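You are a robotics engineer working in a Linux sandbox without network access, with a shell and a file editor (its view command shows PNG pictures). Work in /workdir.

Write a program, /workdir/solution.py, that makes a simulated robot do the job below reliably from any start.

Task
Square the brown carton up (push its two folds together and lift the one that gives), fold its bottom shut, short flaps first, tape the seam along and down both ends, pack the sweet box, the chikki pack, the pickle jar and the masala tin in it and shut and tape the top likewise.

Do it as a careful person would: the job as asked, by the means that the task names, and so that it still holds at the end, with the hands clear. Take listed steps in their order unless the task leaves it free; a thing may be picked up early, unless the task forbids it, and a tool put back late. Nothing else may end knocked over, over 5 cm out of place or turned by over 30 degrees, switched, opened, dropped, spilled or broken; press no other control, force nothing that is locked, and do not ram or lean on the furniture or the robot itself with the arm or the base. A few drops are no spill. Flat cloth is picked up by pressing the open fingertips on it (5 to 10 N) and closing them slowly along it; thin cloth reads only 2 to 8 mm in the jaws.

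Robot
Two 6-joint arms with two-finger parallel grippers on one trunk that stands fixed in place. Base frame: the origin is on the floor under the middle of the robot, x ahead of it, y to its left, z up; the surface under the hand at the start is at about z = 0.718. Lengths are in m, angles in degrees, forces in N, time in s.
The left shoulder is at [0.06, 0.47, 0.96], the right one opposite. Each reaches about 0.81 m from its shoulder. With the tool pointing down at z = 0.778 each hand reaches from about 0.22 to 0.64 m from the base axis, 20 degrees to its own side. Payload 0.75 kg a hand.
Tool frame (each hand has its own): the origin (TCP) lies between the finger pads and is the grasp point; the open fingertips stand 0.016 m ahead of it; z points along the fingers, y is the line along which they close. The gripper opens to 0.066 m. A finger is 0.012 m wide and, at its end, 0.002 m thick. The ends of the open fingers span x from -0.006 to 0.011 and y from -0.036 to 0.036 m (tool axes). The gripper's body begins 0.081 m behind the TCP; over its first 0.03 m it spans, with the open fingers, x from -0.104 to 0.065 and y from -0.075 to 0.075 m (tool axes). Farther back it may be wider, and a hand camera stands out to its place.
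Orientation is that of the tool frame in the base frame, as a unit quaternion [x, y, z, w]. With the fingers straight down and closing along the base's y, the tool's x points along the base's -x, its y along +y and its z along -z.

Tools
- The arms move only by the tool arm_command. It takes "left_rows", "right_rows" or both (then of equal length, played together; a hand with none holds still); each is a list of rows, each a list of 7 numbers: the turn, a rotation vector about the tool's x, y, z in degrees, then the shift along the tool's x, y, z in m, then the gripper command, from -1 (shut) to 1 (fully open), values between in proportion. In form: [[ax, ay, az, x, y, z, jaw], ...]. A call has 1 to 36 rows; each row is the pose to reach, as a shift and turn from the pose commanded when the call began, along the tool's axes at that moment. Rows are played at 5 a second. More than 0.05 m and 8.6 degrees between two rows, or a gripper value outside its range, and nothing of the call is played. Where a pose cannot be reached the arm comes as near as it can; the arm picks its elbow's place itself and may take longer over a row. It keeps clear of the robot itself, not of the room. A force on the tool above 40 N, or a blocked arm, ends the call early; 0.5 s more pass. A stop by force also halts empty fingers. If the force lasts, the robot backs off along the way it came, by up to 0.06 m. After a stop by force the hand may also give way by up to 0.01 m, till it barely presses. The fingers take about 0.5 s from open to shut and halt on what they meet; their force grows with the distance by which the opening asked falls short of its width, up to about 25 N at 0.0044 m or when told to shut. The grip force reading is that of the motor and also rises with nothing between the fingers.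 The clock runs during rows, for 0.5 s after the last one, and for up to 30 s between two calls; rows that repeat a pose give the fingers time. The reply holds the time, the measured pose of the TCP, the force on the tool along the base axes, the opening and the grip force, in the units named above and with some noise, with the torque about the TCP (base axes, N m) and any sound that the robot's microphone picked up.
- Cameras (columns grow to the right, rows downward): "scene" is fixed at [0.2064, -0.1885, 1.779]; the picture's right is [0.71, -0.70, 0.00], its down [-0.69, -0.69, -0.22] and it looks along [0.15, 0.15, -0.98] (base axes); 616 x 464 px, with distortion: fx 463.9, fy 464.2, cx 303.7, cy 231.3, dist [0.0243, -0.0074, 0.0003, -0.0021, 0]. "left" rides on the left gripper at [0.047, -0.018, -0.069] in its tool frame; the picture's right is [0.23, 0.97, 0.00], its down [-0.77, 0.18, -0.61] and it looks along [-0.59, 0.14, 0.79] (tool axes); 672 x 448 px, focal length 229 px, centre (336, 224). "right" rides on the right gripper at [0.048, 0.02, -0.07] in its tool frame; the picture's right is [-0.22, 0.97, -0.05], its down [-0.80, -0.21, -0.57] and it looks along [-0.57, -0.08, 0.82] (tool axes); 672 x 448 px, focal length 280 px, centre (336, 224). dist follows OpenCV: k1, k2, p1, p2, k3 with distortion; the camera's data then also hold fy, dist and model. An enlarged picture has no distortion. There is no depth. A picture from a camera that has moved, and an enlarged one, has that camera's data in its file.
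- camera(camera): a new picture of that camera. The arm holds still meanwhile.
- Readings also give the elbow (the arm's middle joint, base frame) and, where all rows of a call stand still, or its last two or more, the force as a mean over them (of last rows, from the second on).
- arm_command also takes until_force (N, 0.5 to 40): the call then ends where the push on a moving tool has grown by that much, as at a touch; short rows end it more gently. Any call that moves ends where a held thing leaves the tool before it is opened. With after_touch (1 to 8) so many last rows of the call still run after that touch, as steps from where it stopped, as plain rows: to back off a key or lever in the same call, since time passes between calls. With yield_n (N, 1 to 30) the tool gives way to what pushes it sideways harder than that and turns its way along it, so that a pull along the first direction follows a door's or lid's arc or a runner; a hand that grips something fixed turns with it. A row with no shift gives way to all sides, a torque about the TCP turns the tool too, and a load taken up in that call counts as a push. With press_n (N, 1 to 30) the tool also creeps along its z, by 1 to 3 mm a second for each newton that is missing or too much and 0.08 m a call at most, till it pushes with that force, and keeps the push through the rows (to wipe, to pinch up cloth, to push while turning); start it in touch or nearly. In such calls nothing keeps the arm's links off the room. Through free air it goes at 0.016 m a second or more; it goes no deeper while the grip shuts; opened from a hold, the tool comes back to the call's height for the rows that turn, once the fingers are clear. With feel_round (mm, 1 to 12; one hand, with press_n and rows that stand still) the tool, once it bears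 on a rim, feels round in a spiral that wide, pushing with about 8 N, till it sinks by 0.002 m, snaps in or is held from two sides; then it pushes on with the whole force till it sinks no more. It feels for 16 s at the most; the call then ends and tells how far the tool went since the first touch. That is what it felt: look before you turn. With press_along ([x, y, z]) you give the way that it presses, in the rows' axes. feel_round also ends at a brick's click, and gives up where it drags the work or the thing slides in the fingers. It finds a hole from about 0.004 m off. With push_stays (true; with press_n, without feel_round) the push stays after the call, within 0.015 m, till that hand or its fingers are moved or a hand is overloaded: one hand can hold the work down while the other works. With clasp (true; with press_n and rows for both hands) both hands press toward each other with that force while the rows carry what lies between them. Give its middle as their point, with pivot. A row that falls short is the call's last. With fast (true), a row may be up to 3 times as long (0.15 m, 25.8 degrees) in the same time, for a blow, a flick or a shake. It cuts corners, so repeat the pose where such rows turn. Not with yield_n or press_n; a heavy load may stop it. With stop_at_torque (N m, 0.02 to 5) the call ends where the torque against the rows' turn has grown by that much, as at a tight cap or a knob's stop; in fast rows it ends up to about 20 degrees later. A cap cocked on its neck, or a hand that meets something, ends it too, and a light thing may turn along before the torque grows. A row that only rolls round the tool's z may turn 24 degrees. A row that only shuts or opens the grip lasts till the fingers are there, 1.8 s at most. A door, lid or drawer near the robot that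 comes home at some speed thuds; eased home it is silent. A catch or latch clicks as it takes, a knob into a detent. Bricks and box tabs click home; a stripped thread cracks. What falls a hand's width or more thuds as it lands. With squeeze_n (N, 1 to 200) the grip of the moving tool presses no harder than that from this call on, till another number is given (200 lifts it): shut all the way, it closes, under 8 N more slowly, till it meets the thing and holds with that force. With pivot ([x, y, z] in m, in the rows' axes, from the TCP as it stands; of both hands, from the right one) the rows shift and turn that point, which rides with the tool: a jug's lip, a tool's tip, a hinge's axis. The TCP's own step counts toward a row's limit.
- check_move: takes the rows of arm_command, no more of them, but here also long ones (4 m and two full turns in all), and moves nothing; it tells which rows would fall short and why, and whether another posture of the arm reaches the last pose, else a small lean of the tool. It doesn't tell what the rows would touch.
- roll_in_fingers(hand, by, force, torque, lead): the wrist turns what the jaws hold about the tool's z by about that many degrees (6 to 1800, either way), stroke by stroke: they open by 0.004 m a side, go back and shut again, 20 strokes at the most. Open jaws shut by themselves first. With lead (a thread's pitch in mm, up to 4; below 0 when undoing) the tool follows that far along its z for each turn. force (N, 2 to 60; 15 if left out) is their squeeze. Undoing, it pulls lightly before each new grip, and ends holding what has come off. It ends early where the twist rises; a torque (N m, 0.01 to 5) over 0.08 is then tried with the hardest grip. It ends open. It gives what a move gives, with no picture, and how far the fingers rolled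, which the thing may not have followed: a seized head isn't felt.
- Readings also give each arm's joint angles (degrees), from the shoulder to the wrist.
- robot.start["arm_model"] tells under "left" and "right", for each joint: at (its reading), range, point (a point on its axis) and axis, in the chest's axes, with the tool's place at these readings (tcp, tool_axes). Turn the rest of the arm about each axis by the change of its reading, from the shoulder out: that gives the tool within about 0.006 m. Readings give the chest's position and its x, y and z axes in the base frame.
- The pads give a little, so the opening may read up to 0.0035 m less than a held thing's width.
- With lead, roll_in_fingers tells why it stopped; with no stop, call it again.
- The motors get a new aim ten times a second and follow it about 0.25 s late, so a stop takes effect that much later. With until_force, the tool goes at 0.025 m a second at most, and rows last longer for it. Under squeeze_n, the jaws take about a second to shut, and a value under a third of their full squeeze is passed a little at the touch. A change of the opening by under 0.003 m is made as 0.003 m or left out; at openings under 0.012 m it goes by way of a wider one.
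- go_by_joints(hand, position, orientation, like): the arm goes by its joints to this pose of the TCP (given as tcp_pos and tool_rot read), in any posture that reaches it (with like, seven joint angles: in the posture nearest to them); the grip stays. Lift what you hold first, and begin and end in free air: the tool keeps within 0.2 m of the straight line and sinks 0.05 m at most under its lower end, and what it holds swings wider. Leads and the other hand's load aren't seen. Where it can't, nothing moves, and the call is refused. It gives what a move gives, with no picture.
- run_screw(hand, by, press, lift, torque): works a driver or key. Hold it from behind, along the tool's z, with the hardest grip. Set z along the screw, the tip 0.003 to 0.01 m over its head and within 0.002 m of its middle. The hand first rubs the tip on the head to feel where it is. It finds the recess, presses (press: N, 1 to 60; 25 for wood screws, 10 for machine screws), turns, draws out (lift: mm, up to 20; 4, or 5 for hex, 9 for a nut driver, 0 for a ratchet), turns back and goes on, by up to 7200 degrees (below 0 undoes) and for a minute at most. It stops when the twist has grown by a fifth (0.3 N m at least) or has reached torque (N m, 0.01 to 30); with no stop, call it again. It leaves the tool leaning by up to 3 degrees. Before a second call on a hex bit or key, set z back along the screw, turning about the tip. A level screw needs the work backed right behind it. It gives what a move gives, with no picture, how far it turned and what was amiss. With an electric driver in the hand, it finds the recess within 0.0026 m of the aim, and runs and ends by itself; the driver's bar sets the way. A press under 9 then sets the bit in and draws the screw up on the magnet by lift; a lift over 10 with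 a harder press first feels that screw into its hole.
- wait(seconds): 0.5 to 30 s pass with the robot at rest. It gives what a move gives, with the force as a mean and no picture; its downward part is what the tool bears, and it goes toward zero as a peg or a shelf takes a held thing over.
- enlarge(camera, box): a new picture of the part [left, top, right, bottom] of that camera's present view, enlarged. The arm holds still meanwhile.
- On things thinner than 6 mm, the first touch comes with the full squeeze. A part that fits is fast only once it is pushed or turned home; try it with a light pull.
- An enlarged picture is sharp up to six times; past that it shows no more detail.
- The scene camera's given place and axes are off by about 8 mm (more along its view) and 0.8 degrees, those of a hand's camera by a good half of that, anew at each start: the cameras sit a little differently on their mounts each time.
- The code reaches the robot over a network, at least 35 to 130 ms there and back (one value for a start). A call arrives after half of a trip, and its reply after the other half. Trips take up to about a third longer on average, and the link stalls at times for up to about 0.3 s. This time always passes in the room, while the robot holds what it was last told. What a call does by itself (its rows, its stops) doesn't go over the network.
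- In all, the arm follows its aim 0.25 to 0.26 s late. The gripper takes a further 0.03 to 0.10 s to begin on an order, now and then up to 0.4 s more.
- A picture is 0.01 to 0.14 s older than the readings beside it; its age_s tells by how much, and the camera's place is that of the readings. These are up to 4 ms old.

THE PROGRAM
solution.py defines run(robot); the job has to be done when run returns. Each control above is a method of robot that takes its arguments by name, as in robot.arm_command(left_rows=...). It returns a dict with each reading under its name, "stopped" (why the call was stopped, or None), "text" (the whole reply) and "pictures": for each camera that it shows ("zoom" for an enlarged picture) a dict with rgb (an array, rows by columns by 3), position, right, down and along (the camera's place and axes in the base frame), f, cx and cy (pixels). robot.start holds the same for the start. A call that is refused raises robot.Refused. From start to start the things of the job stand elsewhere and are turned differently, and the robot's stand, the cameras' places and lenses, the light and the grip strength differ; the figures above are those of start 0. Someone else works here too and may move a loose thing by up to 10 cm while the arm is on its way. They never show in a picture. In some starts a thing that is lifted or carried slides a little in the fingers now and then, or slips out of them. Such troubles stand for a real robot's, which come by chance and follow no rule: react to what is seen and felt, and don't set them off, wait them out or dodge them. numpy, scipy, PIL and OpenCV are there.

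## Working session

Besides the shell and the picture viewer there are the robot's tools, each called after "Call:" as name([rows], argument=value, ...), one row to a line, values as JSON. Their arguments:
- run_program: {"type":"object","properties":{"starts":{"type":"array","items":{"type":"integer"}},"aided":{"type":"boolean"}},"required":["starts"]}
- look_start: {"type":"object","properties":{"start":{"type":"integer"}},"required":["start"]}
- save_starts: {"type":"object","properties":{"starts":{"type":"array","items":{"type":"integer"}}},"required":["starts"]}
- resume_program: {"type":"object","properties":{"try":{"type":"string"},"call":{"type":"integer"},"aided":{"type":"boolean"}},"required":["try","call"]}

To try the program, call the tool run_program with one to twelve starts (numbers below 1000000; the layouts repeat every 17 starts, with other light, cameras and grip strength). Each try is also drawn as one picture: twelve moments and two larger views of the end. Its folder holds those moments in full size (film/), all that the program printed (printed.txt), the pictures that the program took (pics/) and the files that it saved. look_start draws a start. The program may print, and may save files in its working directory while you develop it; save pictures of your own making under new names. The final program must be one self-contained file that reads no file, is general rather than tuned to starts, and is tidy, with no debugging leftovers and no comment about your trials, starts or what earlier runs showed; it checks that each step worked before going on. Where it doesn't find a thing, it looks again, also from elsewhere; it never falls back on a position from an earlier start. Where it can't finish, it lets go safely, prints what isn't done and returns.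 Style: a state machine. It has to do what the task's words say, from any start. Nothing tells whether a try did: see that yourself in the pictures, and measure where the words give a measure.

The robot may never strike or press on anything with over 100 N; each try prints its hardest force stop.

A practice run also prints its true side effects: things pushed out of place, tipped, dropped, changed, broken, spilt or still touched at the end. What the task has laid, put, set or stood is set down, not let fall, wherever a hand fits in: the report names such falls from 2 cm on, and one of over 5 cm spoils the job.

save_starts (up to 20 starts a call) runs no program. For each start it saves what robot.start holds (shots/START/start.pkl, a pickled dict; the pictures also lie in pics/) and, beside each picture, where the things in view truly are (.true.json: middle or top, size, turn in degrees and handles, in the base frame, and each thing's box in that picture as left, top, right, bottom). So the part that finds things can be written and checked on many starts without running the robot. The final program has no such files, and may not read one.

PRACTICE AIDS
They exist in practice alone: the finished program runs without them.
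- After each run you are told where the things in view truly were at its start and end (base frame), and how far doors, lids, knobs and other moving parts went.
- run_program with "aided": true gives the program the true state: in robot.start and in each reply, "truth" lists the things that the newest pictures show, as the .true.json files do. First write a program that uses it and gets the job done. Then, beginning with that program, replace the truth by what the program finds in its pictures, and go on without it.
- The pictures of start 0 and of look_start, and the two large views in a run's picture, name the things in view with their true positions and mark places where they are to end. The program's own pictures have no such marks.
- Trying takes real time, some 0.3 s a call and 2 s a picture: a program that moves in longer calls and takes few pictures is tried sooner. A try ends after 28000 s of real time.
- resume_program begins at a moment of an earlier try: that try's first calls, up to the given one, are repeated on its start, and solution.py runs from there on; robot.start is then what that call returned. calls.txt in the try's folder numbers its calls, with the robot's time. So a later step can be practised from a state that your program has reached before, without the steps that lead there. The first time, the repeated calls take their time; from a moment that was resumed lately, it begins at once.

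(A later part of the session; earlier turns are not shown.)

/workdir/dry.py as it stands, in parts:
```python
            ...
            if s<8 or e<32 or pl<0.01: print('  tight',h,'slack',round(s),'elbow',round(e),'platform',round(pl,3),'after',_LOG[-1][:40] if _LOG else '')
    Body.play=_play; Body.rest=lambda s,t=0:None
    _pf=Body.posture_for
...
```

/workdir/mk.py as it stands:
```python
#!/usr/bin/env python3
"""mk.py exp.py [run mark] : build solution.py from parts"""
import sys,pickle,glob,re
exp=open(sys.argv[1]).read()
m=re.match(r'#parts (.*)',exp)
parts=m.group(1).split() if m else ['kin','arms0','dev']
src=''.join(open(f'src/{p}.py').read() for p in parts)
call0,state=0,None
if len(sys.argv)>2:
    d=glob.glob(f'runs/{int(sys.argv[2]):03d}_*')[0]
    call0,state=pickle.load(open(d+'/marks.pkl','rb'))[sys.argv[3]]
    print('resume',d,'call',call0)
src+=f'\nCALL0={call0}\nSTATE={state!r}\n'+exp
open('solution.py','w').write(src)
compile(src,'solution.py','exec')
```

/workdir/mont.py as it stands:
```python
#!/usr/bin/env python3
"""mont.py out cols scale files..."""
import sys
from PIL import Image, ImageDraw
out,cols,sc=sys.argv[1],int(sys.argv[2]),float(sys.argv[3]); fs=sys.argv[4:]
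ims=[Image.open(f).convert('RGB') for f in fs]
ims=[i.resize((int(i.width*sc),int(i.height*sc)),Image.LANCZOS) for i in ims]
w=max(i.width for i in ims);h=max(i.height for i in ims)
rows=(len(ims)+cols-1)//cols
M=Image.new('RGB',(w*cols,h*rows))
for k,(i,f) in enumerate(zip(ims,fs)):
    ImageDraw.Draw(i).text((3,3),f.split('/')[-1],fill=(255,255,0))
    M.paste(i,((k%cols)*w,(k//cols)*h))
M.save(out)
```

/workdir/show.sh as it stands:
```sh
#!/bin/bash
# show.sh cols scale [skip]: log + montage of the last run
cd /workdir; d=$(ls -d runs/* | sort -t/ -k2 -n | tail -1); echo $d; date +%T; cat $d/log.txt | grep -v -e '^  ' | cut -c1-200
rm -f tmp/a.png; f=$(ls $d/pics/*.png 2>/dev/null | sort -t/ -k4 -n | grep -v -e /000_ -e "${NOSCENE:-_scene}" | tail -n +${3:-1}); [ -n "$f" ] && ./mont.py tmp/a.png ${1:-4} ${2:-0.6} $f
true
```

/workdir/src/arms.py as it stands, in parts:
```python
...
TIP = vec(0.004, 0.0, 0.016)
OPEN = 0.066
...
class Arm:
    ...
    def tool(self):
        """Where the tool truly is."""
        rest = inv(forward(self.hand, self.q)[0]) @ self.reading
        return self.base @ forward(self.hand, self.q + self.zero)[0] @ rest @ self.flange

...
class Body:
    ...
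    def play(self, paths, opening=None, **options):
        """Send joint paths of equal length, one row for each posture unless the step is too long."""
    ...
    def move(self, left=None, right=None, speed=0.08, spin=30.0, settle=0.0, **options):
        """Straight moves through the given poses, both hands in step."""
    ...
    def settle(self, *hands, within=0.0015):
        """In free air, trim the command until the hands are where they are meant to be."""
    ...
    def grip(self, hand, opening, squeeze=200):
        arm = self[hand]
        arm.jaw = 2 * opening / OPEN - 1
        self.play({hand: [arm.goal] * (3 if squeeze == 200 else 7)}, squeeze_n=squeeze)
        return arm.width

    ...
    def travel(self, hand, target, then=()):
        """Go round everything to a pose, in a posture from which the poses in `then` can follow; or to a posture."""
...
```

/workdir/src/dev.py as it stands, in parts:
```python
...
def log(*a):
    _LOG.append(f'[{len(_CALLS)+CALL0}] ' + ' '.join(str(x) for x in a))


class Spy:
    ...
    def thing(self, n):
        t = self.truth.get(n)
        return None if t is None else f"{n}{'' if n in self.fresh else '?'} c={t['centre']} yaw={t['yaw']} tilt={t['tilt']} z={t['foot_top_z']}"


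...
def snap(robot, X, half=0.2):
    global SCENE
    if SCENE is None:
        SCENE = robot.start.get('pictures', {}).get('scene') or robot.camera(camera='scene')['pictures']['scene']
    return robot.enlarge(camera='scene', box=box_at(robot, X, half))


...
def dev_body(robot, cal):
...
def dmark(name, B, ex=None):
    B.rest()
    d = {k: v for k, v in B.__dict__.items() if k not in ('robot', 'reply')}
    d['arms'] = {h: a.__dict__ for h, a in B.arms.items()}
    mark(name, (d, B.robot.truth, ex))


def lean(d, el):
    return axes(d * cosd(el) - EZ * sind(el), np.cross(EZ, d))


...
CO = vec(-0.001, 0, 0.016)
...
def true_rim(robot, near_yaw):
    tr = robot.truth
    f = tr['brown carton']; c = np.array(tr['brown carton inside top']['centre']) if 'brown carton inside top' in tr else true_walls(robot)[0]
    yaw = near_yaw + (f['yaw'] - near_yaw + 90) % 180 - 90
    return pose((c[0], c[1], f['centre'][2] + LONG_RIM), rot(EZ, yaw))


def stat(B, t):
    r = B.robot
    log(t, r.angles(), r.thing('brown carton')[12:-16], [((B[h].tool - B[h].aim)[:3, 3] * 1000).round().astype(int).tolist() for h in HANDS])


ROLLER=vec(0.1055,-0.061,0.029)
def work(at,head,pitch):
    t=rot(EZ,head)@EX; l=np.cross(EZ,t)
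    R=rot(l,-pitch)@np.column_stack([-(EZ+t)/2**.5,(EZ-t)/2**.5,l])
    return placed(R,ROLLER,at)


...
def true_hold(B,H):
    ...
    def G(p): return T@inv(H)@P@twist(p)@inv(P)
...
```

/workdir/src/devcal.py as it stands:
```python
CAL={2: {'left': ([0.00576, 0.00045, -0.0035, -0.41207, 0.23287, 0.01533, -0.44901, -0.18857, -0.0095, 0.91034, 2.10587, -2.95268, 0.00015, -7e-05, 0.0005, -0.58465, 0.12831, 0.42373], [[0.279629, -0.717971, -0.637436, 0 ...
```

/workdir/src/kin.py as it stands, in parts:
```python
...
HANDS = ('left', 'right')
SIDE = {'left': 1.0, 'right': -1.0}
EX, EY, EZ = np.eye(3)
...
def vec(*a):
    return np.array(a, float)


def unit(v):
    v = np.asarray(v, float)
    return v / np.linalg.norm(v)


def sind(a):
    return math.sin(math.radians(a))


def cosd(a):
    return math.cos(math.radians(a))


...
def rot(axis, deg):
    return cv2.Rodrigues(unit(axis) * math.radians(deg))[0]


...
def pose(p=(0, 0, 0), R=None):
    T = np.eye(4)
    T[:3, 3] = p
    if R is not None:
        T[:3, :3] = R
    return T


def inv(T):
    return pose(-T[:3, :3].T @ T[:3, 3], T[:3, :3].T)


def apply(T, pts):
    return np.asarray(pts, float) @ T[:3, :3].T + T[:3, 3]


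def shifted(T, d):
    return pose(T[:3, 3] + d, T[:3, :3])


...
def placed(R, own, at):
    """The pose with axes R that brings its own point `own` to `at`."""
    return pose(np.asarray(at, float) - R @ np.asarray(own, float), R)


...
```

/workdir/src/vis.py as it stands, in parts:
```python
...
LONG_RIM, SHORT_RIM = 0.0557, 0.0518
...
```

Call:
resume_program(try="052_start2", call=243, aided=true)

```text
start 2: the program ran to its end; ended at 729 s after 128 calls; force stops 0; side effects: none; picture: runs/058_start2/film.png
truly, at the start (base frame, m): brown carton middle [0.467, -0.07, 0.713], turned -84.0 degrees; sweet box middle [0.398, 0.142, 0.728], turned 170.0 degrees; brown carton inside top [0.418, -0.075, 0.79], turned -84.0 degrees; chikki pack middle [0.403, 0.253, 0.725], turned 167.0 degrees; pickle jar middle [0.271, 0.347, 0.74], turned 69.0 degrees; masala tin middle [0.287, 0.13, 0.734], turned -77.0 degrees; brown carton front bottom flap middle [0.374, -0.079, 0.713], turned to 0.0 degrees (shut 90.0, open 0.0); brown carton left bottom flap middle [0.374, -0.044, 0.719], turned to 0.0 degrees (shut 90.0, open 0.0); brown carton back bottom flap middle [0.388, -0.229, 0.722], turned to 0.0 degrees (shut 90.0, open 0.0); brown carton left wall middle [0.464, -0.035, 0.719], turned to 2.0 degrees (shut 90.0, open 0.0); brown carton back wall middle [0.482, -0.22, 0.722], turned to 178.0 degrees (shut 90.0, open 0.0); brown carton left top flap middle [0.553, -0.027, 0.719], turned to 0.0 degrees (shut 90.0, open 0.0); brown carton front top flap middle [0.561, -0.061, 0.713], turned to 0.0 degrees (shut 90.0, open 0.0); brown carton back top flap middle [0.575, -0.21, 0.722], turned to 0.0 degrees (shut 90.0, open 0.0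); red tape gun middle [0.501, -0.437, 0.74], turned 9.0 degrees
truly, at the end (base frame, m): brown carton middle [0.361, -0.061, 0.769], turned 158.0 degrees; sweet box middle [0.377, 0.015, 0.732], turned 69.0 degrees; brown carton inside top [0.389, 0.01, 0.719], turned 158.0 degrees; chikki pack middle [0.439, -0.009, 0.732], turned 69.0 degrees; pickle jar middle [0.401, 0.044, 0.778], turned -13.0 degrees; masala tin middle [0.375, -0.017, 0.772], turned -160.0 degrees; brown carton back top flap middle [0.425, 0.119, 0.833], turned to -76.7 degrees (shut 90.0, open 0.0); brown carton back wall middle [0.411, 0.084, 0.769], turned to 92.5 degrees (shut 90.0, open 0.0); brown carton right top flap middle [0.282, 0.053, 0.859], turned to -0.0 degrees (shut 90.0, open 0.0); brown carton right wall middle [0.282, 0.053, 0.769], turned to 87.5 degrees (shut 90.0, open 0.0); brown carton front top flap middle [0.347, -0.096, 0.832], turned to -78.3 degrees (shut 90.0, open 0.0); brown carton back bottom flap middle [0.397, 0.049, 0.713], turned to 90.4 degrees (shut 90.0, open 0.0); brown carton left top flap middle [0.49, -0.03, 0.859], turned to 0.1 degrees (shut 90.0, open 0.0); brown carton right bottom flap middle [0.318, 0.04, 0.719], turned to 92.6 degrees (shut 90.0, open 0.0); red tape gun middle [0.502, -0.437, 0.74], turned 9.0 degrees; brown carton left wall middle [0.49, -0.03, 0.769], turned to 87.5 degrees (shut 90.0, open 0.0)
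truly, parts that move: brown carton front bottom flap turns from 90 (shut) to 0 (open) degrees: 0 at the start, 0 to 90.4 on the way, 90.4 at the end; brown carton left bottom flap turns from 90 (shut) to 0 (open) degrees: 0 at the start, 0 to 97.9 on the way, 90.3 at the end; brown carton back bottom flap turns from 90 (shut) to 0 (open) degrees: 0 at the start, 0 to 90.5 on the way, 90.4 at the end; brown carton left wall turns from 90 (shut) to 0 (open) degrees: 2 at the start, 2 to 87.5 on the way, 87.5 at the end; brown carton back wall turns from 90 (shut) to 0 (open) degrees: 178 at the start, 92.5 to 178 on the way, 92.5 at the end; brown carton left top flap turns from 90 (shut) to 0 (open) degrees: 0 at the start, 0 to 0.1 on the way, 0.1 at the end; brown carton front top flap turns from 90 (shut) to 0 (open) degrees: 0 at the start, -151.6 to 0.4 on the way, -78.3 at the end; brown carton back top flap turns from 90 (shut) to 0 (open) degrees: 0 at the start, -148.8 to 6.4 on the way, -76.7 at the end
```

```bash
cd /workdir && ./show.sh 2 0.8 5 | grep -v -e 'BTF' | tail -42 | cut -c1-130
```

```text
[245] hold [ 0.4  2.9  1.7 -0.   0.5 -0.4] 2.7 1
[248] red tape gun c=[0.502, -0.437, 0.74] yaw=9.0 tilt=0 z=[0.711, 0.769]
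[250] red tape gun c=[0.502, -0.437, 0.74] yaw=9.0 tilt=0 z=[0.711, 0.769]
[267] MARK over
[288] MARK splayed
[295]  L tip [0.539 0.379 0.009] err [-1.  -0.7 -0.3] [-0.1 -0.  -0.2] F [-9.  2.  4.] w 0.0458 q [ 12  45  85  -1  49 -76]
[296]  L tip [0.539 0.38  0.08 ] err [-0.5  0.1  0.7] [ 0.1  0.2 -0.2] F [-0.  0. -9.] w 0.0458 q [ 12  37  84  -1  58 -75]
[296] chikki pack c=[0.541, 0.393, 0.795] yaw=90.0 tilt=0 z=[0.782, 0.809]
[298] chikki pack c=[0.423, -0.003, 0.849] yaw=69.0 tilt=14 z=[0.831, 0.868]
[299] chikki pack c=[0.424, -0.004, 0.774] yaw=69.0 tilt=14 z=[0.756, 0.793] [39. -1. 63.]
[300] chikki pack c=[0.437, -0.008, 0.756] yaw=69.0 tilt=14 z=[0.737, 0.775] [52.  0. 45.]
[301] chikki pack c=[0.439, -0.011, 0.742] yaw=69.0 tilt=15 z=[0.722, 0.761] [55. -2. 31.]
[302] chikki pack c=[0.439, -0.01, 0.737] yaw=69.0 tilt=14 z=[0.719, 0.756] [55. -1. 26.]
[305] chikki pack c=[0.439, -0.009, 0.732] yaw=69.0 tilt=0 z=[0.719, 0.746] [55. -0. 21.]
[311]  L tip [0.442 0.47  0.016] err [-0.3  0.5 -0.4] [ 0.  -0.1  0.3] F [-0. -0.  5.] w 0.0481 q [  1  30 114  -2  34 -85]
[312]  L tip [0.44  0.47  0.085] err [-1.5  0.  -1.1] [-0.1  0.3  0.2] F [  0.  -1. -10.] w 0.0481 q [  1  20 113  -1  46 -86]
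[312] sweet box c=[0.442, 0.485, 0.797] yaw=90.0 tilt=0 z=[0.78, 0.815]
[315] sweet box c=[0.379, 0.014, 0.855] yaw=68.0 tilt=0 z=[0.837, 0.872]
[316] sweet box c=[0.38, 0.013, 0.777] yaw=68.0 tilt=0 z=[0.76, 0.795] [-6. -1. 66.]
[317] sweet box c=[0.378, 0.014, 0.757] yaw=68.0 tilt=0 z=[0.739, 0.774] [-9. -1. 46.]
[318] sweet box c=[0.378, 0.015, 0.74] yaw=68.0 tilt=0 z=[0.723, 0.758] [-9.  0. 29.]
[319] sweet box c=[0.377, 0.015, 0.734] yaw=69.0 tilt=0 z=[0.716, 0.751] [-10.  -0.  23.]
[322] sweet box c=[0.377, 0.015, 0.732] yaw=69.0 tilt=0 z=[0.715, 0.75] [-10.  -0.  21.]
[332]  L tip [0.319 0.484 0.027] err [2.1 1.8 0.1] [ 0.1 -0.1  0.5] F [-7. -1.  6.] w 0.05 q [ -3  16 141  -1  21   0]
[333]  L tip [0.316 0.484 0.095] err [-0.9  1.6 -1.5] [0.3 0.1 0.4] F [  0.  -1. -11.] w 0.05 q [ -3   1 140  -1  37   1]
[333] masala tin c=[0.314, 0.484, 0.801] yaw=-47.0 tilt=0 z=[0.779, 0.824]
[336] masala tin c=[0.387, 0.014, 0.859] yaw=-160.0 tilt=1 z=[0.836, 0.881]
[337] masala tin c=[0.375, -0.016, 0.814] yaw=-160.0 tilt=0 z=[0.792, 0.837] [  0. -30. 103.]
[338] masala tin c=[0.375, -0.017, 0.795] yaw=-160.0 tilt=0 z=[0.772, 0.817] [  0. -31.  84.]
[339] masala tin c=[0.375, -0.017, 0.779] yaw=-160.0 tilt=0 z=[0.757, 0.802] [  0. -31.  68.]
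[340] masala tin c=[0.375, -0.017, 0.774] yaw=-160.0 tilt=0 z=[0.751, 0.796] [  0. -31.  63.]
[343] masala tin c=[0.375, -0.018, 0.771] yaw=-160.0 tilt=0 z=[0.749, 0.794] [  1. -31.  60.]
[353]  L tip [0.271 0.346 0.04 ] err [-0.4 -1.5  0.1] [-0.1 -0.   0. ] F [ 2. -2.  5.] w 0.0519 q [ 31  11 144   0  23   4]
[354]  L tip [0.27  0.348 0.109] err [-1.4  0.7 -1.5] [0.2 0.3 0. ] F [  1.   1. -12.] w 0.0519 q [ 31  -3 141  -1  40   4]
[354] pickle jar c=[0.269, 0.349, 0.809] yaw=69.0 tilt=0 z=[0.779, 0.838]
[359] pickle jar c=[0.387, 0.015, 0.866] yaw=-13.0 tilt=0 z=[0.837, 0.896]
[360] pickle jar c=[0.4, 0.044, 0.82] yaw=-13.0 tilt=0 z=[0.791, 0.849] [  1.  35. 109.]
[361] pickle jar c=[0.401, 0.044, 0.803] yaw=-13.0 tilt=0 z=[0.774, 0.832] [ 2. 36. 92.]
[362] pickle jar c=[0.401, 0.043, 0.786] yaw=-13.0 tilt=0 z=[0.757, 0.815] [ 2. 35. 75.]
[363] pickle jar c=[0.401, 0.043, 0.78] yaw=-13.0 tilt=0 z=[0.751, 0.809] [ 2. 35. 69.]
[366] pickle jar c=[0.401, 0.044, 0.778] yaw=-13.0 tilt=0 z=[0.749, 0.807] [ 2. 36. 67.]
[371] MARK packed
```

View /workdir/tmp/a.png

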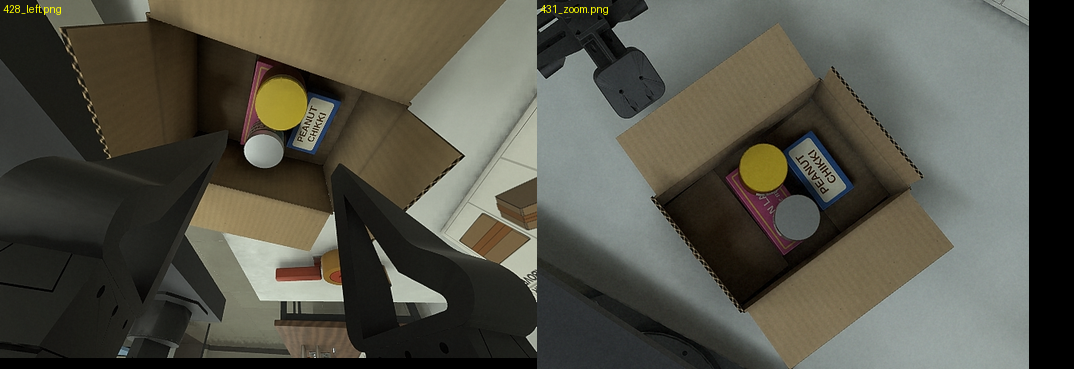

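```bash
cd /workdir; cat > exp/e37.py <<'E'
#parts kin vis arms dev devcal
def main(robot):
    cal=CAL[2]; B,(K,H,G)=dev_body(robot,cal); zt=B.table
    def rim(K):
        if robot.fresh: K=true_rim(robot,-20)
        B.things['carton']=(K@pose((0,0,-0.018)),vec(0.115,0.08,0.095)); B.things['flaps']=(K,vec(0.11,0.155,0.02)); return K
    K=rim(K)
    def P(s,X,z,*_):
        return K@placed(lean(-EY*s,68),TIP,(-s*(0.1118+0.033-X/1000),0.005*s,z/1000-0.0039))
    steps=[(-22,100,0),(-22,54,0),(0,55,3),(23,50,3),(40,33,4),(46,12,5),(44,-5,5),(36,-27,5)]
    for h in HANDS:
        B.grip(h,OPEN); B.travel(h,P(SIDE[h],*steps[0]),[P(SIDE[h],*a) for a in steps]); B.settle(h)
    for a in steps[1:]:
        for h in HANDS: B[h].push=(K[:3,:3]@unit(SIDE[h]*EX*a[1]-EZ*a[0])*a[2],TIP)
        B.move(left=P(1,*a),right=P(-1,*a),speed=0.03,spin=20); stat(B,a)
    for h in HANDS: B[h].jaw=-1; B[h].push=(-3*EZ,TIP)
    B.play({h:[B[h].goal]*6 for h in HANDS},squeeze_n=200); stat(B,(B['left'].width,B['right'].width))
    for h in HANDS: B[h].jaw=1
    B.play({h:[B[h].goal]*4 for h in HANDS}); stat(B,'open')
    for h in HANDS: B[h].push=(0*EZ,TIP)
    B.move(left=[P(1,40,0),P(1,40,40),shifted(P(1,40,70),EY*0.15)],right=[P(-1,40,0),P(-1,40,40),shifted(P(-1,40,70),-EY*0.15)],speed=0.06); stat(B,'free')
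    K=rim(K); dmark('short',B,(K,H,G))
    def P(s,th,r,el,f):
        n=-EY*s; d=n*sind(th)+EZ*cosd(th)
        return K@placed(lean(n,el),vec(0.0093 if th>el else -0.001,0,0.016),-n*0.0769+d*r/1000)
    steps=[(-90,110,45,0),(-105,85,45,0),(-92,62,45,0),(-72,60,45,3),(-50,57,45,4),(-28,57,42,4),(0,57,25,4),(30,57,25,4),(60,57,28,5),(80,56,30,6),(91,53,30,8),(60,55,30,2),(25,80,30,0)]
    for h in HANDS:
        B.travel(h,P(SIDE[h],*steps[0]),[P(SIDE[h],*a) for a in steps]); B.settle(h)
    for a in steps[1:]:
        th=max(a[0],-28)
        for h in HANDS: B[h].push=(K[:3,:3]@(-SIDE[h]*EY*cosd(th)-EZ*sind(th))*a[3],TIP)
        B.move(left=P(1,*a),right=P(-1,*a),speed=0.03,spin=20); stat(B,a)
    B.move(left=P(1,0,110,30,0),right=P(-1,0,110,30,0))
    K=rim(K); B.things.pop('flaps'); snap(robot,K[:3,3]); dmark('long',B,(K,H,G))
E
./mk.py exp/e37.py 58 packed && python3 dry.py | tail -5
```

```text
resume runs/058_start2 call 371
dry ok
```

Call:
resume_program(try="058_start2", call=371, aided=true)

```text
start 2: the program ran to its end; ended at 794 s after 38 calls; force stops 0; side effects: none; picture: runs/059_start2/film.png
truly, at the start (base frame, m): brown carton middle [0.467, -0.07, 0.713], turned -84.0 degrees; sweet box middle [0.398, 0.142, 0.728], turned 170.0 degrees; brown carton inside top [0.418, -0.075, 0.79], turned -84.0 degrees; chikki pack middle [0.403, 0.253, 0.725], turned 167.0 degrees; pickle jar middle [0.271, 0.347, 0.74], turned 69.0 degrees; masala tin middle [0.287, 0.13, 0.734], turned -77.0 degrees; brown carton front bottom flap middle [0.374, -0.079, 0.713], turned to 0.0 degrees (shut 90.0, open 0.0); brown carton left bottom flap middle [0.374, -0.044, 0.719], turned to 0.0 degrees (shut 90.0, open 0.0); brown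 carton back bottom flap middle [0.388, -0.229, 0.722], turned to 0.0 degrees (shut 90.0, open 0.0); brown carton left wall middle [0.464, -0.035, 0.719], turned to 2.0 degrees (shut 90.0, open 0.0); brown carton back wall middle [0.482, -0.22, 0.722], turned to 178.0 degrees (shut 90.0, open 0.0); brown carton left top flap middle [0.553, -0.027, 0.719], turned to 0.0 degrees (shut 90.0, open 0.0); brown carton front top flap middle [0.561, -0.061, 0.713], turned to 0.0 degrees (shut 90.0, open 0.0); brown carton back top flap middle [0.575, -0.21, 0.722], turned to 0.0 degrees (shut 90.0, open 0.0); red tape gun middle [0.501, -0.437, 0.74], turned 9.0 degrees
truly, at the end (base frame, m): brown carton middle [0.36, -0.062, 0.769], turned 159.0 degrees; sweet box middle [0.375, 0.016, 0.732], turned 71.0 degrees; brown carton inside top [0.387, 0.01, 0.719], turned 159.0 degrees; chikki pack middle [0.437, -0.008, 0.732], turned 70.0 degrees; pickle jar middle [0.398, 0.045, 0.778], turned -11.0 degrees; masala tin middle [0.373, -0.016, 0.772], turned -158.0 degrees; brown carton front top flap middle [0.365, -0.049, 0.86], turned to 20.1 degrees (shut 90.0, open 0.0); brown carton back top flap middle [0.404, 0.072, 0.86], turned to 19.3 degrees (shut 90.0, open 0.0); brown carton left top flap middle [0.453, -0.017, 0.818], turned to 93.3 degrees (shut 90.0, open 0.0); brown carton right top flap middle [0.316, 0.039, 0.818], turned to 92.9 degrees (shut 90.0, open 0.0); brown carton back wall middle [0.409, 0.084, 0.769], turned to 92.5 degrees (shut 90.0, open 0.0); brown carton right wall middle [0.28, 0.051, 0.769], turned to 87.5 degrees (shut 90.0, open 0.0); brown carton left wall middle [0.489, -0.029, 0.769], turned to 87.5 degrees (shut 90.0, open 0.0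); brown carton front bottom flap middle [0.374, -0.026, 0.713], turned to 90.3 degrees (shut 90.0, open 0.0); brown carton back bottom flap middle [0.395, 0.048, 0.713], turned to 90.2 degrees (shut 90.0, open 0.0); brown carton left bottom flap middle [0.453, -0.017, 0.717], turned to 89.9 degrees (shut 90.0, open 0.0)
truly, parts that move: brown carton front bottom flap turns from 90 (shut) to 0 (open) degrees: 0 at the start, 0 to 90.4 on the way, 90.3 at the end; brown carton left bottom flap turns from 90 (shut) to 0 (open) degrees: 0 at the start, 0 to 97.9 on the way, 89.9 at the end; brown carton back bottom flap turns from 90 (shut) to 0 (open) degrees: 0 at the start, 0 to 90.5 on the way, 90.2 at the end; brown carton left wall turns from 90 (shut) to 0 (open) degrees: 2 at the start, 2 to 87.5 on the way, 87.5 at the end; brown carton back wall turns from 90 (shut) to 0 (open) degrees: 178 at the start, 92.5 to 178 on the way, 92.5 at the end; brown carton left top flap turns from 90 (shut) to 0 (open) degrees: 0 at the start, 0 to 172 on the way, 93.3 at the end; brown carton front top flap turns from 90 (shut) to 0 (open) degrees: 0 at the start, -151.6 to 90.4 on the way, 20.1 at the end; brown carton back top flap turns from 90 (shut) to 0 (open) degrees: 0 at the start, -148.8 to 90.4 on the way, 19.3 at the end
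```

```bash
cd /workdir && ./show.sh 2 0.6 | sed 's/[A-Z]BF=[0-9?]* //g' | cut -c1-170
```

```text
runs/059_start2
11:45:44
[378] (-22, 54, 0) BTF=-77 FTF=-78 LW=88  c=[0.361, -0.061, 0.769] yaw=158.0 tilt=90  [[0, 1, 0], [0, 2, 2]]
[379] (0, 55, 3) BTF=-77 FTF=-78 LTF=11 LW=88 RTF=10  c=[0.361, -0.061, 0.769] yaw=158.0 tilt=90  [[0, 2, 0], [0, 0, 2]]
[380] (23, 50, 3) BTF=-77 FTF=-78 LTF=26 LW=88 RTF=28  c=[0.361, -0.061, 0.769] yaw=158.0 tilt=90  [[0, 3, -2], [3, -2, 0]]
[381] (40, 33, 4) BTF=-77 FTF=-78 LTF=53 LW=88 RTF=55  c=[0.361, -0.061, 0.769] yaw=158.0 tilt=90  [[1, 2, -2], [1, -1, 2]]
[382] (46, 12, 5) BTF=-77 FTF=-78 LTF=88 LW=88 RTF=80  c=[0.361, -0.061, 0.769] yaw=158.0 tilt=90  [[2, 1, -3], [-3, 0, -7]]
[383] (44, -5, 5) BTF=-77 FTF=-78 LTF=106 LW=88 RTF=100  c=[0.361, -0.061, 0.769] yaw=158.0 tilt=90  [[2, 1, -3], [-4, 1, -6]]
[384] (36, -27, 5) BTF=-77? FTF=-78 LTF=133 LW=88 RTF=133  c=[0.361, -0.061, 0.769] yaw=158.0 tilt=90  [[-1, 2, -3], [-1, 0, -5]]
[385] (0.0068, 0.007) BTF=-77 FTF=-78? LTF=172 LW=88 RTF=172  c=[0.359, -0.061, 0.769] yaw=159.0 tilt=90  [[-2, 2, -5], [0, 0, -6]]
[386] open BTF=-77 FTF=-78? LTF=136 LW=88 RTF=133  c=[0.359, -0.061, 0.769] yaw=159.0 tilt=90  [[-2, 2, -5], [-1, 0, -6]]
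[387] free BTF=-77 FTF=-78 LTF=93 LW=88 RTF=93  c=[0.359, -0.061, 0.769] yaw=159.0 tilt=90  [[-1, 0, -2], [-2, -1, -1]]
[388] MARK short
[394] (-105, 85, 45, 0) BTF=-77 FTF=-78 LTF=93 LW=88? RTF=93  c=[0.359, -0.061, 0.769] yaw=159.0 tilt=90  [[0, 1, -1], [-1, 0, -1]]
[395] (-92, 62, 45, 0) BTF=-75 FTF=-77 LTF=93 LW=88 RTF=93  c=[0.359, -0.061, 0.769] yaw=159.0 tilt=90  [[1, 2, -3], [-1, -2, -2]]
[396] (-72, 60, 45, 3) BTF=-55 FTF=-59 LTF=93 LW=88 RTF=93  c=[0.36, -0.061, 0.769] yaw=159.0 tilt=90  [[-2, -2, 0], [-1, 1, 2]]
[397] (-50, 57, 45, 4) BTF=-39 FTF=-43 LTF=93 LW=88 RTF=93  c=[0.36, -0.061, 0.769] yaw=159.0 tilt=90  [[-3, -1, 0], [-1, 0, 1]]
[398] (-28, 57, 42, 4) BTF=-23 FTF=-25 LTF=93 LW=88 RTF=93  c=[0.36, -0.062, 0.769] yaw=159.0 tilt=90  [[-1, 0, 1], [0, 0, 3]]
[399] (0, 57, 25, 4) BTF=2 FTF=2 LTF=93 LW=88 RTF=93  c=[0.36, -0.062, 0.769] yaw=159.0 tilt=90  [[-2, 1, -1], [1, 0, 2]]
[400] (30, 57, 25, 4) BTF=31 FTF=32 LTF=93 LW=88 RTF=93  c=[0.36, -0.062, 0.769] yaw=159.0 tilt=90  [[-1, 2, -4], [-1, -2, -5]]
[401] (60, 57, 28, 5) BTF=64 FTF=67 LTF=93 LW=88 RTF=93  c=[0.36, -0.062, 0.769] yaw=159.0 tilt=90  [[-1, 3, -7], [-2, -4, -6]]
[402] (80, 56, 30, 6) BTF=86 FTF=90 LTF=93 LW=88 RTF=93  c=[0.36, -0.062, 0.769] yaw=159.0 tilt=90  [[-2, 3, -7], [-3, -3, -7]]
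[403] (91, 53, 30, 8) BTF=90 FTF=90 LTF=93 LW=88 RTF=93  c=[0.36, -0.062, 0.769] yaw=159.0 tilt=90  [[-1, 0, -1], [-2, 1, 3]]
[404] (60, 55, 30, 2) BTF=60 FTF=63 LTF=93 LW=88 RTF=93  c=[0.36, -0.062, 0.769] yaw=159.0 tilt=90  [[1, 2, -2], [-1, 0, -1]]
[405] (25, 80, 30, 0) BTF=26 FTF=26 LTF=93 LW=88 RTF=93  c=[0.36, -0.062, 0.769] yaw=159.0 tilt=90  [[-1, 2, -3], [1, -1, 0]]
[409] MARK long
```

```bash
cd /workdir; cat > exp/e38.py <<'E'
#parts kin vis arms dev devcal
def main(robot):
    cal=CAL[2]; B,(K,H,G)=dev_body(robot,cal); zt=B.table
    def P(s,th,r,el,f):
        n=-EY*s; d=n*sind(th)+EZ*cosd(th)
        return K@placed(lean(n,el)@rot(EZ,180),vec(0.0093 if th<el else -0.001,0,0.016),-n*0.0769+d*r/1000)
    steps=[(-90,110,45,0),(-105,85,45,0),(-92,62,45,0),(-72,60,48,3),(-50,57,48,4),(-28,57,42,4),(0,57,25,4),(30,57,25,3),(60,57,25,3),(80,56,25,4),(90,52,25,8)]
    def L(y,z,el,x=-30): return K@placed(lean(-EY,el)@rot(EZ,180),CO,(x/1000,y/1000,z/1000))
    for h in HANDS:
        B.travel(h,P(SIDE[h],*steps[0]),[P(SIDE[h],*a) for a in steps]); B.settle(h)
    for a in steps[1:]:
        th=max(a[0],-28)
        for h in HANDS: B[h].push=(K[:3,:3]@(-SIDE[h]*EY*cosd(th)-EZ*sind(th))*a[3],TIP)
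        B.move(left=P(1,*a),right=P(-1,*a),speed=0.04,spin=20); stat(B,a)
    B['left'].push=(-3*EZ,TIP); B.move(left=[L(15,6,23,0),L(-10,6,21)],speed=0.03); stat(B,'across')
    B['left'].push=(-10*EZ,TIP); B.move(left=L(-10,2,23),speed=0.03); stat(B,'down')
    B['right'].push=(0*EZ,TIP); B.move(right=shifted(B['right'].aim,K[:3,:3]@vec(0,-0.05,0.07))); stat(B,'alone'); robot.camera(camera='right')
    K=true_rim(robot,-20); B.things.pop('flaps'); B.things['carton']=(K@pose((0,0,-LONG_RIM)),vec(0.115,0.08,0.06))
    g=robot.truth['red tape gun']; R=rot(EZ,g['yaw']); G=pose(vec(*g['centre'][:2],zt)-R@vec(-0.0365,-0.0087,0),R)
    def hold(el): return placed(lean(EX,el)@rot(EZ,180),(0.004,0,0.006),(-0.069,-0.024,0.018))
    H=hold(46); T=G@H
    way=[shifted(T,EZ*0.07-R@EX*0.005),shifted(T,-R@EX*0.005),T,shifted(T,EZ*0.04),shifted(T,EZ*0.1)]
    B.travel('right',way[0],way[1:]); B.settle('right'); log(robot.thing('red tape gun'))
    box=B.things.pop('red tape gun')
    B.move(right=way[1:3],speed=0.05); B.grip('right',0)
    B['right'].weight=(3.0,apply(inv(H),(-0.01,-0.01,0.029)))
    B.move(right=way[3],speed=0.03); B.move(right=way[4])
    B['right'].held=np.c_[apply(inv(H),[(0,0,0.029),(0.09,-0.05,0.029)]),(0.06,0.04)]
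    H=placed(lean(EX,39)@rot(EZ,180),(0.004,0,0.006),(-0.0715,-0.026,0.018))
    def W(x,z,pitch,fx=0,fz=0,yaw=0): return K@work(vec(x/1000,0,z/1000),180+yaw,pitch)@H
    B.travel('right',W(150,60,20),[W(140,-55,40),W(0,14,33),W(-126,-46,-18)])
    def go(*a,speed=0.02,settle=0):
        B['right'].push=(K[:3,:3]@vec(a[3],0,a[4]),apply(inv(H),ROLLER))
        B.move(right=W(*a),speed=speed,spin=20,settle=settle); r=B['right']; g=robot.truth['red tape gun']
        log(a,(apply(inv(K)@r.tool@inv(H),ROLLER)*1000).round(),g['tilt'],(apply(inv(K),g['centre'])*1000).round(),r.width,robot.thing('brown carton')[12:-24])
    dmark('held',B,(K,H,G))
    go(150,10,25,0,0); go(140,-52,40,0,0)
    if robot.fresh: H=true_hold(B,H)
    go(130,-52,42,0,0); robot.camera(camera='right'); robot.camera(camera='left')
    for z in (-52,-36,-20,-4): go(126,z,42,-11,0)
    for a in [(134,-4,40,0,0),(130,24,35,0,0),(104,24,33,0,0)]: go(*a)
    if robot.fresh: H=true_hold(B,H)
    go(104,18,33,0,0,settle=0.0015); robot.camera(camera='right'); robot.camera(camera='left')
    for x in (104,85,65,45): go(x,14,33,0,-7)
    B['left'].push=(0*EZ,TIP); B.move(left=[L(-5,15,25),L(50,15,30)],speed=0.04); stat(B,'lifted')
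    B['left'].push=(-10*EZ,TIP); B.move(left=L(50,2,35),speed=0.03); stat(B,'pressed')
    for a in [(0,14,33,0,-7),(-50,14,28,0,-7),(-104,14,22,0,-7),(-104,24,20,0,0),(-134,24,-10,0,0),(-134,-8,-22,0,0)]: go(*a)
    if robot.fresh: H=true_hold(B,H)
    go(-131,-8,-22,0,0,settle=0.0015); robot.camera(camera='right'); robot.camera(camera='left')
    for z in (-8,-16,-24,-32,-40,-46): go(-126,z,-23-z/9,8,0)
    dmark('end',B,(K,H,G))
    for p in (-10,-5,0,5,10,15):
        go(-126,-46,p,8,0)
        if 'snap' in str(B.reply.get('heard')): break
    for a in [(-145,-46,10,0,0),(-160,0,15,0,0),(-160,60,25,0,0)]: go(*a)
    B['left'].push=(0*EZ,TIP); B.move(left=shifted(B['left'].aim,vec(0,0.15,0.1)))
    B.travel('right',work(vec(0.4,-0.4,zt+0.25),164,20)@H)
    snap(robot,K[:3,3]); stat(B,'end')
    dmark('cut',B,(K,H,G))
E
sed -i 's/    Body.play=_play;/    Body.reply={}; Body.play=_play;/' dry.py; ./mk.py exp/e38.py 59 short && python3 dry.py | tail -5
```

```text
resume runs/059_start2 call 388
  tight right slack 22 elbow 71 platform -0.009 after [395] MARK end
  tight right slack 29 elbow 75 platform 0.005 after [395] (-126, -46, -10, 8, 0) [-126.   -0
  tight right slack 40 elbow 77 platform 0.006 after [395] (-145, -46, 10, 0, 0) [-145.   -0.
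  tight right slack 45 elbow 70 platform 0.007 after [395] (-160, 0, 15, 0, 0) [-160.    0.  
dry ok
```

Call:
resume_program(try="059_start2", call=388, aided=true)

```text
start 2: the program ran to its end; ended at 917 s after 77 calls; force stops 0; side effects: tape gun is still touched; picture: runs/060_start2/film.png
truly, at the start (base frame, m): brown carton middle [0.467, -0.07, 0.713], turned -84.0 degrees; sweet box middle [0.398, 0.142, 0.728], turned 170.0 degrees; brown carton inside top [0.418, -0.075, 0.79], turned -84.0 degrees; chikki pack middle [0.403, 0.253, 0.725], turned 167.0 degrees; pickle jar middle [0.271, 0.347, 0.74], turned 69.0 degrees; masala tin middle [0.287, 0.13, 0.734], turned -77.0 degrees; brown carton front bottom flap middle [0.374, -0.079, 0.713], turned to 0.0 degrees (shut 90.0, open 0.0); brown carton left bottom flap middle [0.374, -0.044, 0.719], turned to 0.0 degrees (shut 90.0, open 0.0); brown carton back bottom flap middle [0.388, -0.229, 0.722], turned to 0.0 degrees (shut 90.0, open 0.0); brown carton left wall middle [0.464, -0.035, 0.719], turned to 2.0 degrees (shut 90.0, open 0.0); brown carton back wall middle [0.482, -0.22, 0.722], turned to 178.0 degrees (shut 90.0, open 0.0); brown carton left top flap middle [0.553, -0.027, 0.719], turned to 0.0 degrees (shut 90.0, open 0.0); brown carton front top flap middle [0.561, -0.061, 0.713], turned to 0.0 degrees (shut 90.0, open 0.0); brown carton back top flap middle [0.575, -0.21, 0.722], turned to 0.0 degrees (shut 90.0, open 0.0); red tape gun middle [0.501, -0.437, 0.74], turned 9.0 degrees
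truly, at the end (base frame, m): brown carton middle [0.359, -0.061, 0.769], turned 159.0 degrees; red tape gun middle [0.389, -0.395, 1.108], turned -17.0 degrees; brown carton back top flap middle [0.395, 0.049, 0.824], turned to 90.4 degrees (shut 90.0, open 0.0); brown carton back wall middle [0.409, 0.084, 0.769], turned to 92.5 degrees (shut 90.0, open 0.0); brown carton right top flap middle [0.316, 0.04, 0.818], turned to 92.9 degrees (shut 90.0, open 0.0); brown carton right wall middle [0.28, 0.052, 0.769], turned to 87.5 degrees (shut 90.0, open 0.0); brown carton front top flap middle [0.373, -0.025, 0.824], turned to 90.3 degrees (shut 90.0, open 0.0); brown carton left top flap middle [0.452, -0.016, 0.818], turned to 93.3 degrees (shut 90.0, open 0.0); brown carton left wall middle [0.488, -0.029, 0.769], turned to 87.5 degrees (shut 90.0, open 0.0)
truly, parts that move: brown carton front bottom flap turns from 90 (shut) to 0 (open) degrees: 0 at the start, 0 to 90.4 on the way, 90 at the end; brown carton left bottom flap turns from 90 (shut) to 0 (open) degrees: 0 at the start, 0 to 90.3 on the way, 90 at the end; brown carton back bottom flap turns from 90 (shut) to 0 (open) degrees: 0 at the start, 0 to 90.4 on the way, 90 at the end; brown carton left wall turns from 90 (shut) to 0 (open) degrees: 2 at the start, 2 to 87.5 on the way, 87.5 at the end; brown carton back wall turns from 90 (shut) to 0 (open) degrees: 178 at the start, 92.5 to 178 on the way, 92.5 at the end; brown carton left top flap turns from 90 (shut) to 0 (open) degrees: 0 at the start, 0 to 172 on the way, 93.3 at the end; brown carton front top flap turns from 90 (shut) to 0 (open) degrees: 0 at the start, -78.3 to 90.4 on the way, 90.3 at the end; brown carton back top flap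 turns from 90 (shut) to 0 (open) degrees: 0 at the start, -76.7 to 90.4 on the way, 90.4 at the end
```

```bash
cd /workdir && ./show.sh 4 0.6 | sed 's/[A-Z]BF=[0-9?]* //g' | cut -c1-150
```

```text
runs/060_start2
11:51:39
[392] (-105, 85, 45, 0) BTF=-77 FTF=-78 LTF=93 LW=88 RTF=93  c=[0.359, -0.061, 0.769] yaw=159.0 tilt=90  [[0, 1, 0], [0, -1, 0]]
[393] (-92, 62, 45, 0) BTF=-77 FTF=-78 LTF=93 LW=88 RTF=93  c=[0.359, -0.061, 0.769] yaw=159.0 tilt=90  [[-1, 2, -2], [0, -1, -2]]
[394] (-72, 60, 48, 3) BTF=-59 FTF=-59 LTF=93 LW=88 RTF=93  c=[0.359, -0.061, 0.769] yaw=159.0 tilt=90  [[-2, -1, 0], [0, 1, 2]]
[395] (-50, 57, 48, 4) BTF=-41 FTF=-43 LTF=93 LW=88 RTF=93  c=[0.359, -0.061, 0.769] yaw=159.0 tilt=90  [[-2, -2, 1], [-1, 0, 2]]
[396] (-28, 57, 42, 4) BTF=-23 FTF=-24 LTF=93 LW=88 RTF=93  c=[0.359, -0.061, 0.769] yaw=159.0 tilt=90  [[-1, -1, 3], [0, 0, 3]]
[397] (0, 57, 25, 4) BTF=3 LTF=93 LW=88 RTF=93  c=[0.359, -0.061, 0.769] yaw=159.0 tilt=90  [[-2, -1, 1], [0, 0, 2]]
[398] (30, 57, 25, 3) BTF=30 FTF=31 LTF=93 LW=88 RTF=93  c=[0.359, -0.061, 0.769] yaw=159.0 tilt=90  [[-1, 3, -4], [-1, -2, -4]]
[399] (60, 57, 25, 3) BTF=62 FTF=64 LTF=93 LW=88 RTF=93  c=[0.359, -0.061, 0.769] yaw=159.0 tilt=90  [[-1, 3, -3], [-1, -2, -4]]
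[400] (80, 56, 25, 4) BTF=83 FTF=84 LTF=93 LW=88 RTF=93  c=[0.359, -0.061, 0.769] yaw=159.0 tilt=90  [[-1, 2, -2], [-2, -2, -2]]
[401] (90, 52, 25, 8) BTF=90 FTF=90 LTF=93 LW=88 RTF=93  c=[0.359, -0.061, 0.769] yaw=159.0 tilt=90  [[1, 0, 0], [-1, 2, 2]]
[402] across BTF=88 FTF=90 LTF=93 LW=88 RTF=93  c=[0.359, -0.061, 0.769] yaw=159.0 tilt=90  [[4, 3, -3], [-1, 2, 2]]
[403] down BTF=90 FTF=90 LTF=93 LW=88 RTF=93  c=[0.359, -0.061, 0.769] yaw=159.0 tilt=90  [[2, 3, -1], [-1, 2, 2]]
[404] alone BTF=90 FTF=90 LTF=93 LW=88 RTF=93  c=[0.359, -0.061, 0.769] yaw=159.0 tilt=90  [[2, 3, -1], [-1, 0, -1]]
[407] red tape gun c=[0.502, -0.437, 0.74] yaw=9.0 tilt=0 z=[0.711, 0.769]
[414] MARK held
[415] (150, 10, 25, 0, 0) [149.  -0.  11.] 89 [148.  -2. 163.] 0.0219  c=[0.359, -0.061, 0.769] yaw=159.0 
[416] (140, -52, 40, 0, 0) [139.  -2. -53.] 88 [178.  -2.  93.] 0.0219  c=[0.359, -0.061, 0.769] yaw=159.0 
[416] hold [-0.3 -1.9  0.2 -0.2 -1.7  0.4] 0.6 88
[417] (130, -52, 42, 0, 0) [130.  -1. -54.] 90 [175.  -0.  90.] 0.0219  c=[0.359, -0.061, 0.769] yaw=159.0 
[420] TEXT heard: rip
[420] (126, -52, 42, -11, 0) [105.   1. -58.] 90 [161.   2.  85.] 0.0234  c=[0.359, -0.061, 0.769] yaw=159.0 
[421] TEXT heard: snap, rip
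[421] (126, -36, 42, -11, 0) [102.   0. -43.] 89 [160.   3.  99.] 0.0236  c=[0.359, -0.061, 0.769] yaw=159.0 
[422] TEXT heard: rip
[422] (126, -20, 42, -11, 0) [102.   2. -26.] 89 [159.   4. 116.] 0.0236  c=[0.359, -0.061, 0.769] yaw=159.0 
[423] TEXT heard: rip
[423] (126, -4, 42, -11, 0) [102.   1. -10.] 89 [159.   4. 132.] 0.0236  c=[0.359, -0.061, 0.769] yaw=159.0 
[424] (134, -4, 40, 0, 0) [129.  -1.  -8.] 89 [172.  -0. 134.] 0.0219  c=[0.359, -0.061, 0.769] yaw=159.0 
[425] (130, 24, 35, 0, 0) [130.  -1.  20.] 89 [159.   0. 166.] 0.0219  c=[0.359, -0.061, 0.769] yaw=159.0 
[426] (104, 24, 33, 0, 0) [104.  -0.  21.] 89 [126.   1. 168.] 0.0219  c=[0.359, -0.061, 0.769] yaw=159.0 
[426] hold [ 2.6 -0.6  0.  -0.5 -0.4  0.5] 1.0 89
[429] (104, 18, 33, 0, 0) [103.  -2.  18.] 90 [124.  -0. 168.] 0.0219  c=[0.359, -0.061, 0.769] yaw=159.0 
[432] (104, 14, 33, 0, -7) [104.  -4.  14.] 90 [126.  -2. 164.] 0.0219  c=[0.359, -0.061, 0.769] yaw=159.0 
[433] TEXT heard: rip
[433] (85, 14, 33, 0, -7) [91. -5. 12.] 89 [110.  -2. 161.] 0.0219  c=[0.359, -0.061, 0.769] yaw=159.0 
[434] TEXT heard: rip
[434] (65, 14, 33, 0, -7) [70. -4. 12.] 90 [ 90.  -2. 161.] 0.0219  c=[0.359, -0.061, 0.769] yaw=159.0 
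[435] TEXT heard: rip
[435] (45, 14, 33, 0, -7) [50. -3. 12.] 90 [ 70.  -2. 161.] 0.0219  c=[0.359, -0.061, 0.769] yaw=159.0 
[436] lifted BTF=90 FTF=90 LTF=93 LW=88? RTF=93  c=[0.359, -0.061, 0.769] yaw=159.0 tilt=90  [[0, 0, -1], [1, -2, -2]]
[437] pressed BTF=90 FTF=90 LTF=93 LW=88? RTF=93  c=[0.359, -0.061, 0.769] yaw=159.0 tilt=90  [[0, 2, -2], [1, -2, -2]]
[438] TEXT heard: rip
[438] (0, 14, 33, 0, -7) [ 5. -3. 12.] 90 [ 25.  -2. 161.] 0.0219  c=[0.359, -0.061, 0.769] yaw=159.0 
[439] TEXT heard: rip, rip, rip
[439] (-50, 14, 28, 0, -7) [-46.  -3.  12.] 90 [-38.  -2. 163.] 0.0219  c=[0.359, -0.061, 0.769] yaw=159.0 
[440] TEXT heard: rip, rip, rip
[440] (-104, 14, 22, 0, -7) [-99.  -3.  13.] 90 [-107.   -2.  162.] 0.0219  c=[0.359, -0.061, 0.769] yaw=159.0 
[441] (-104, 24, 20, 0, 0) [-105.   -2.   21.] 90 [-117.   -3.  170.] 0.0219  c=[0.359, -0.061, 0.769] yaw=159.0 
[442] (-134, 24, -10, 0, 0) [-136.   -3.   21.] 90 [-221.   -3.  145.] 0.0219  c=[0.359, -0.061, 0.769] yaw=159.0 
[443] (-134, -8, -22, 0, 0) [-135.   -3.  -10.] 90 [-245.   -5.   94.] 0.0219  c=[0.359, -0.061, 0.769] yaw=159.0 
[443] hold [-0.1 -0.8  2.1 -0.   0.3  0.1] 0.3 90
[445] (-131, -8, -22, 0, 0) [-132.   -1.   -9.] 90 [-241.   -0.   95.] 0.0219  c=[0.359, -0.061, 0.769] yaw=159.0 
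[448] TEXT heard: rip
[448] (-126, -8, -22.11111111111111, 8, 0) [-122.    0.   -6.] 90 [-234.    1.   94.] 0.022  c=[0.359, -0.061, 0.769] yaw=159.0 
[449] TEXT heard: rip
[449] (-126, -16, -21.22222222222222, 8, 0) [-121.   -0.  -14.] 90 [-233.    1.   87.] 0.0222  c=[0.359, -0.061, 0.769] yaw=159.0 
[450] (-126, -24, -20.333333333333332, 8, 0) [-121.    0.  -19.] 90 [-231.    2.   83.] 0.0222  c=[0.359, -0.061, 0.769] yaw=159.0 
[451] (-126, -32, -19.444444444444443, 8, 0) [-121.    1.  -27.] 90 [-229.    1.   77.] 0.0222  c=[0.359, -0.061, 0.769] yaw=159.0 
[452] TEXT heard: rip
[452] (-126, -40, -18.555555555555557, 8, 0) [-120.    1.  -33.] 90 [-226.    1.   72.] 0.0222  c=[0.359, -0.061, 0.769] yaw=159.0 
[453] (-126, -46, -17.88888888888889, 8, 0) [-120.    2.  -41.] 90 [-225.    2.   65.] 0.0222  c=[0.359, -0.061, 0.769] yaw=159.0 
[454] MARK end
[455] (-126, -46, -10, 8, 0) [-117.   -1.  -45.] 90 [-206.    1.   74.] 0.0226  c=[0.359, -0.061, 0.769] yaw=159.0 
[456] (-126, -46, -5, 8, 0) [-116.   -1.  -44.] 89 [-195.    2.   81.] 0.0226  c=[0.359, -0.061, 0.769] yaw=159.0 
[457] TEXT heard: snap
[457] (-126, -46, 0, 8, 0) [-114.    0.  -44.] 90 [-183.    2.   87.] 0.0226  c=[0.359, -0.061, 0.769] yaw=159.0 
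[458] (-145, -46, 10, 0, 0) [-148.    0.  -49.] 90 [-186.    1.   93.] 0.0226  c=[0.359, -0.061, 0.769] yaw=159.0 
[459] (-160, 0, 15, 0, 0) [-161.   -2.   -5.] 90 [-186.   -1.  140.] 0.0226  c=[0.359, -0.061, 0.769] yaw=159.0 
[460] (-160, 60, 25, 0, 0) [-160.   -3.   56.] 89 [-161.   -0.  203.] 0.0226  c=[0.359, -0.061, 0.769] yaw=159.0 
[464] end BTF=90 FTF=90 LTF=93 LW=88 RTF=93  c=[0.359, -0.061, 0.769] yaw=159.0 tilt=90  [[0, 1, -2], [1, -1, -2]]
[465] MARK cut
```

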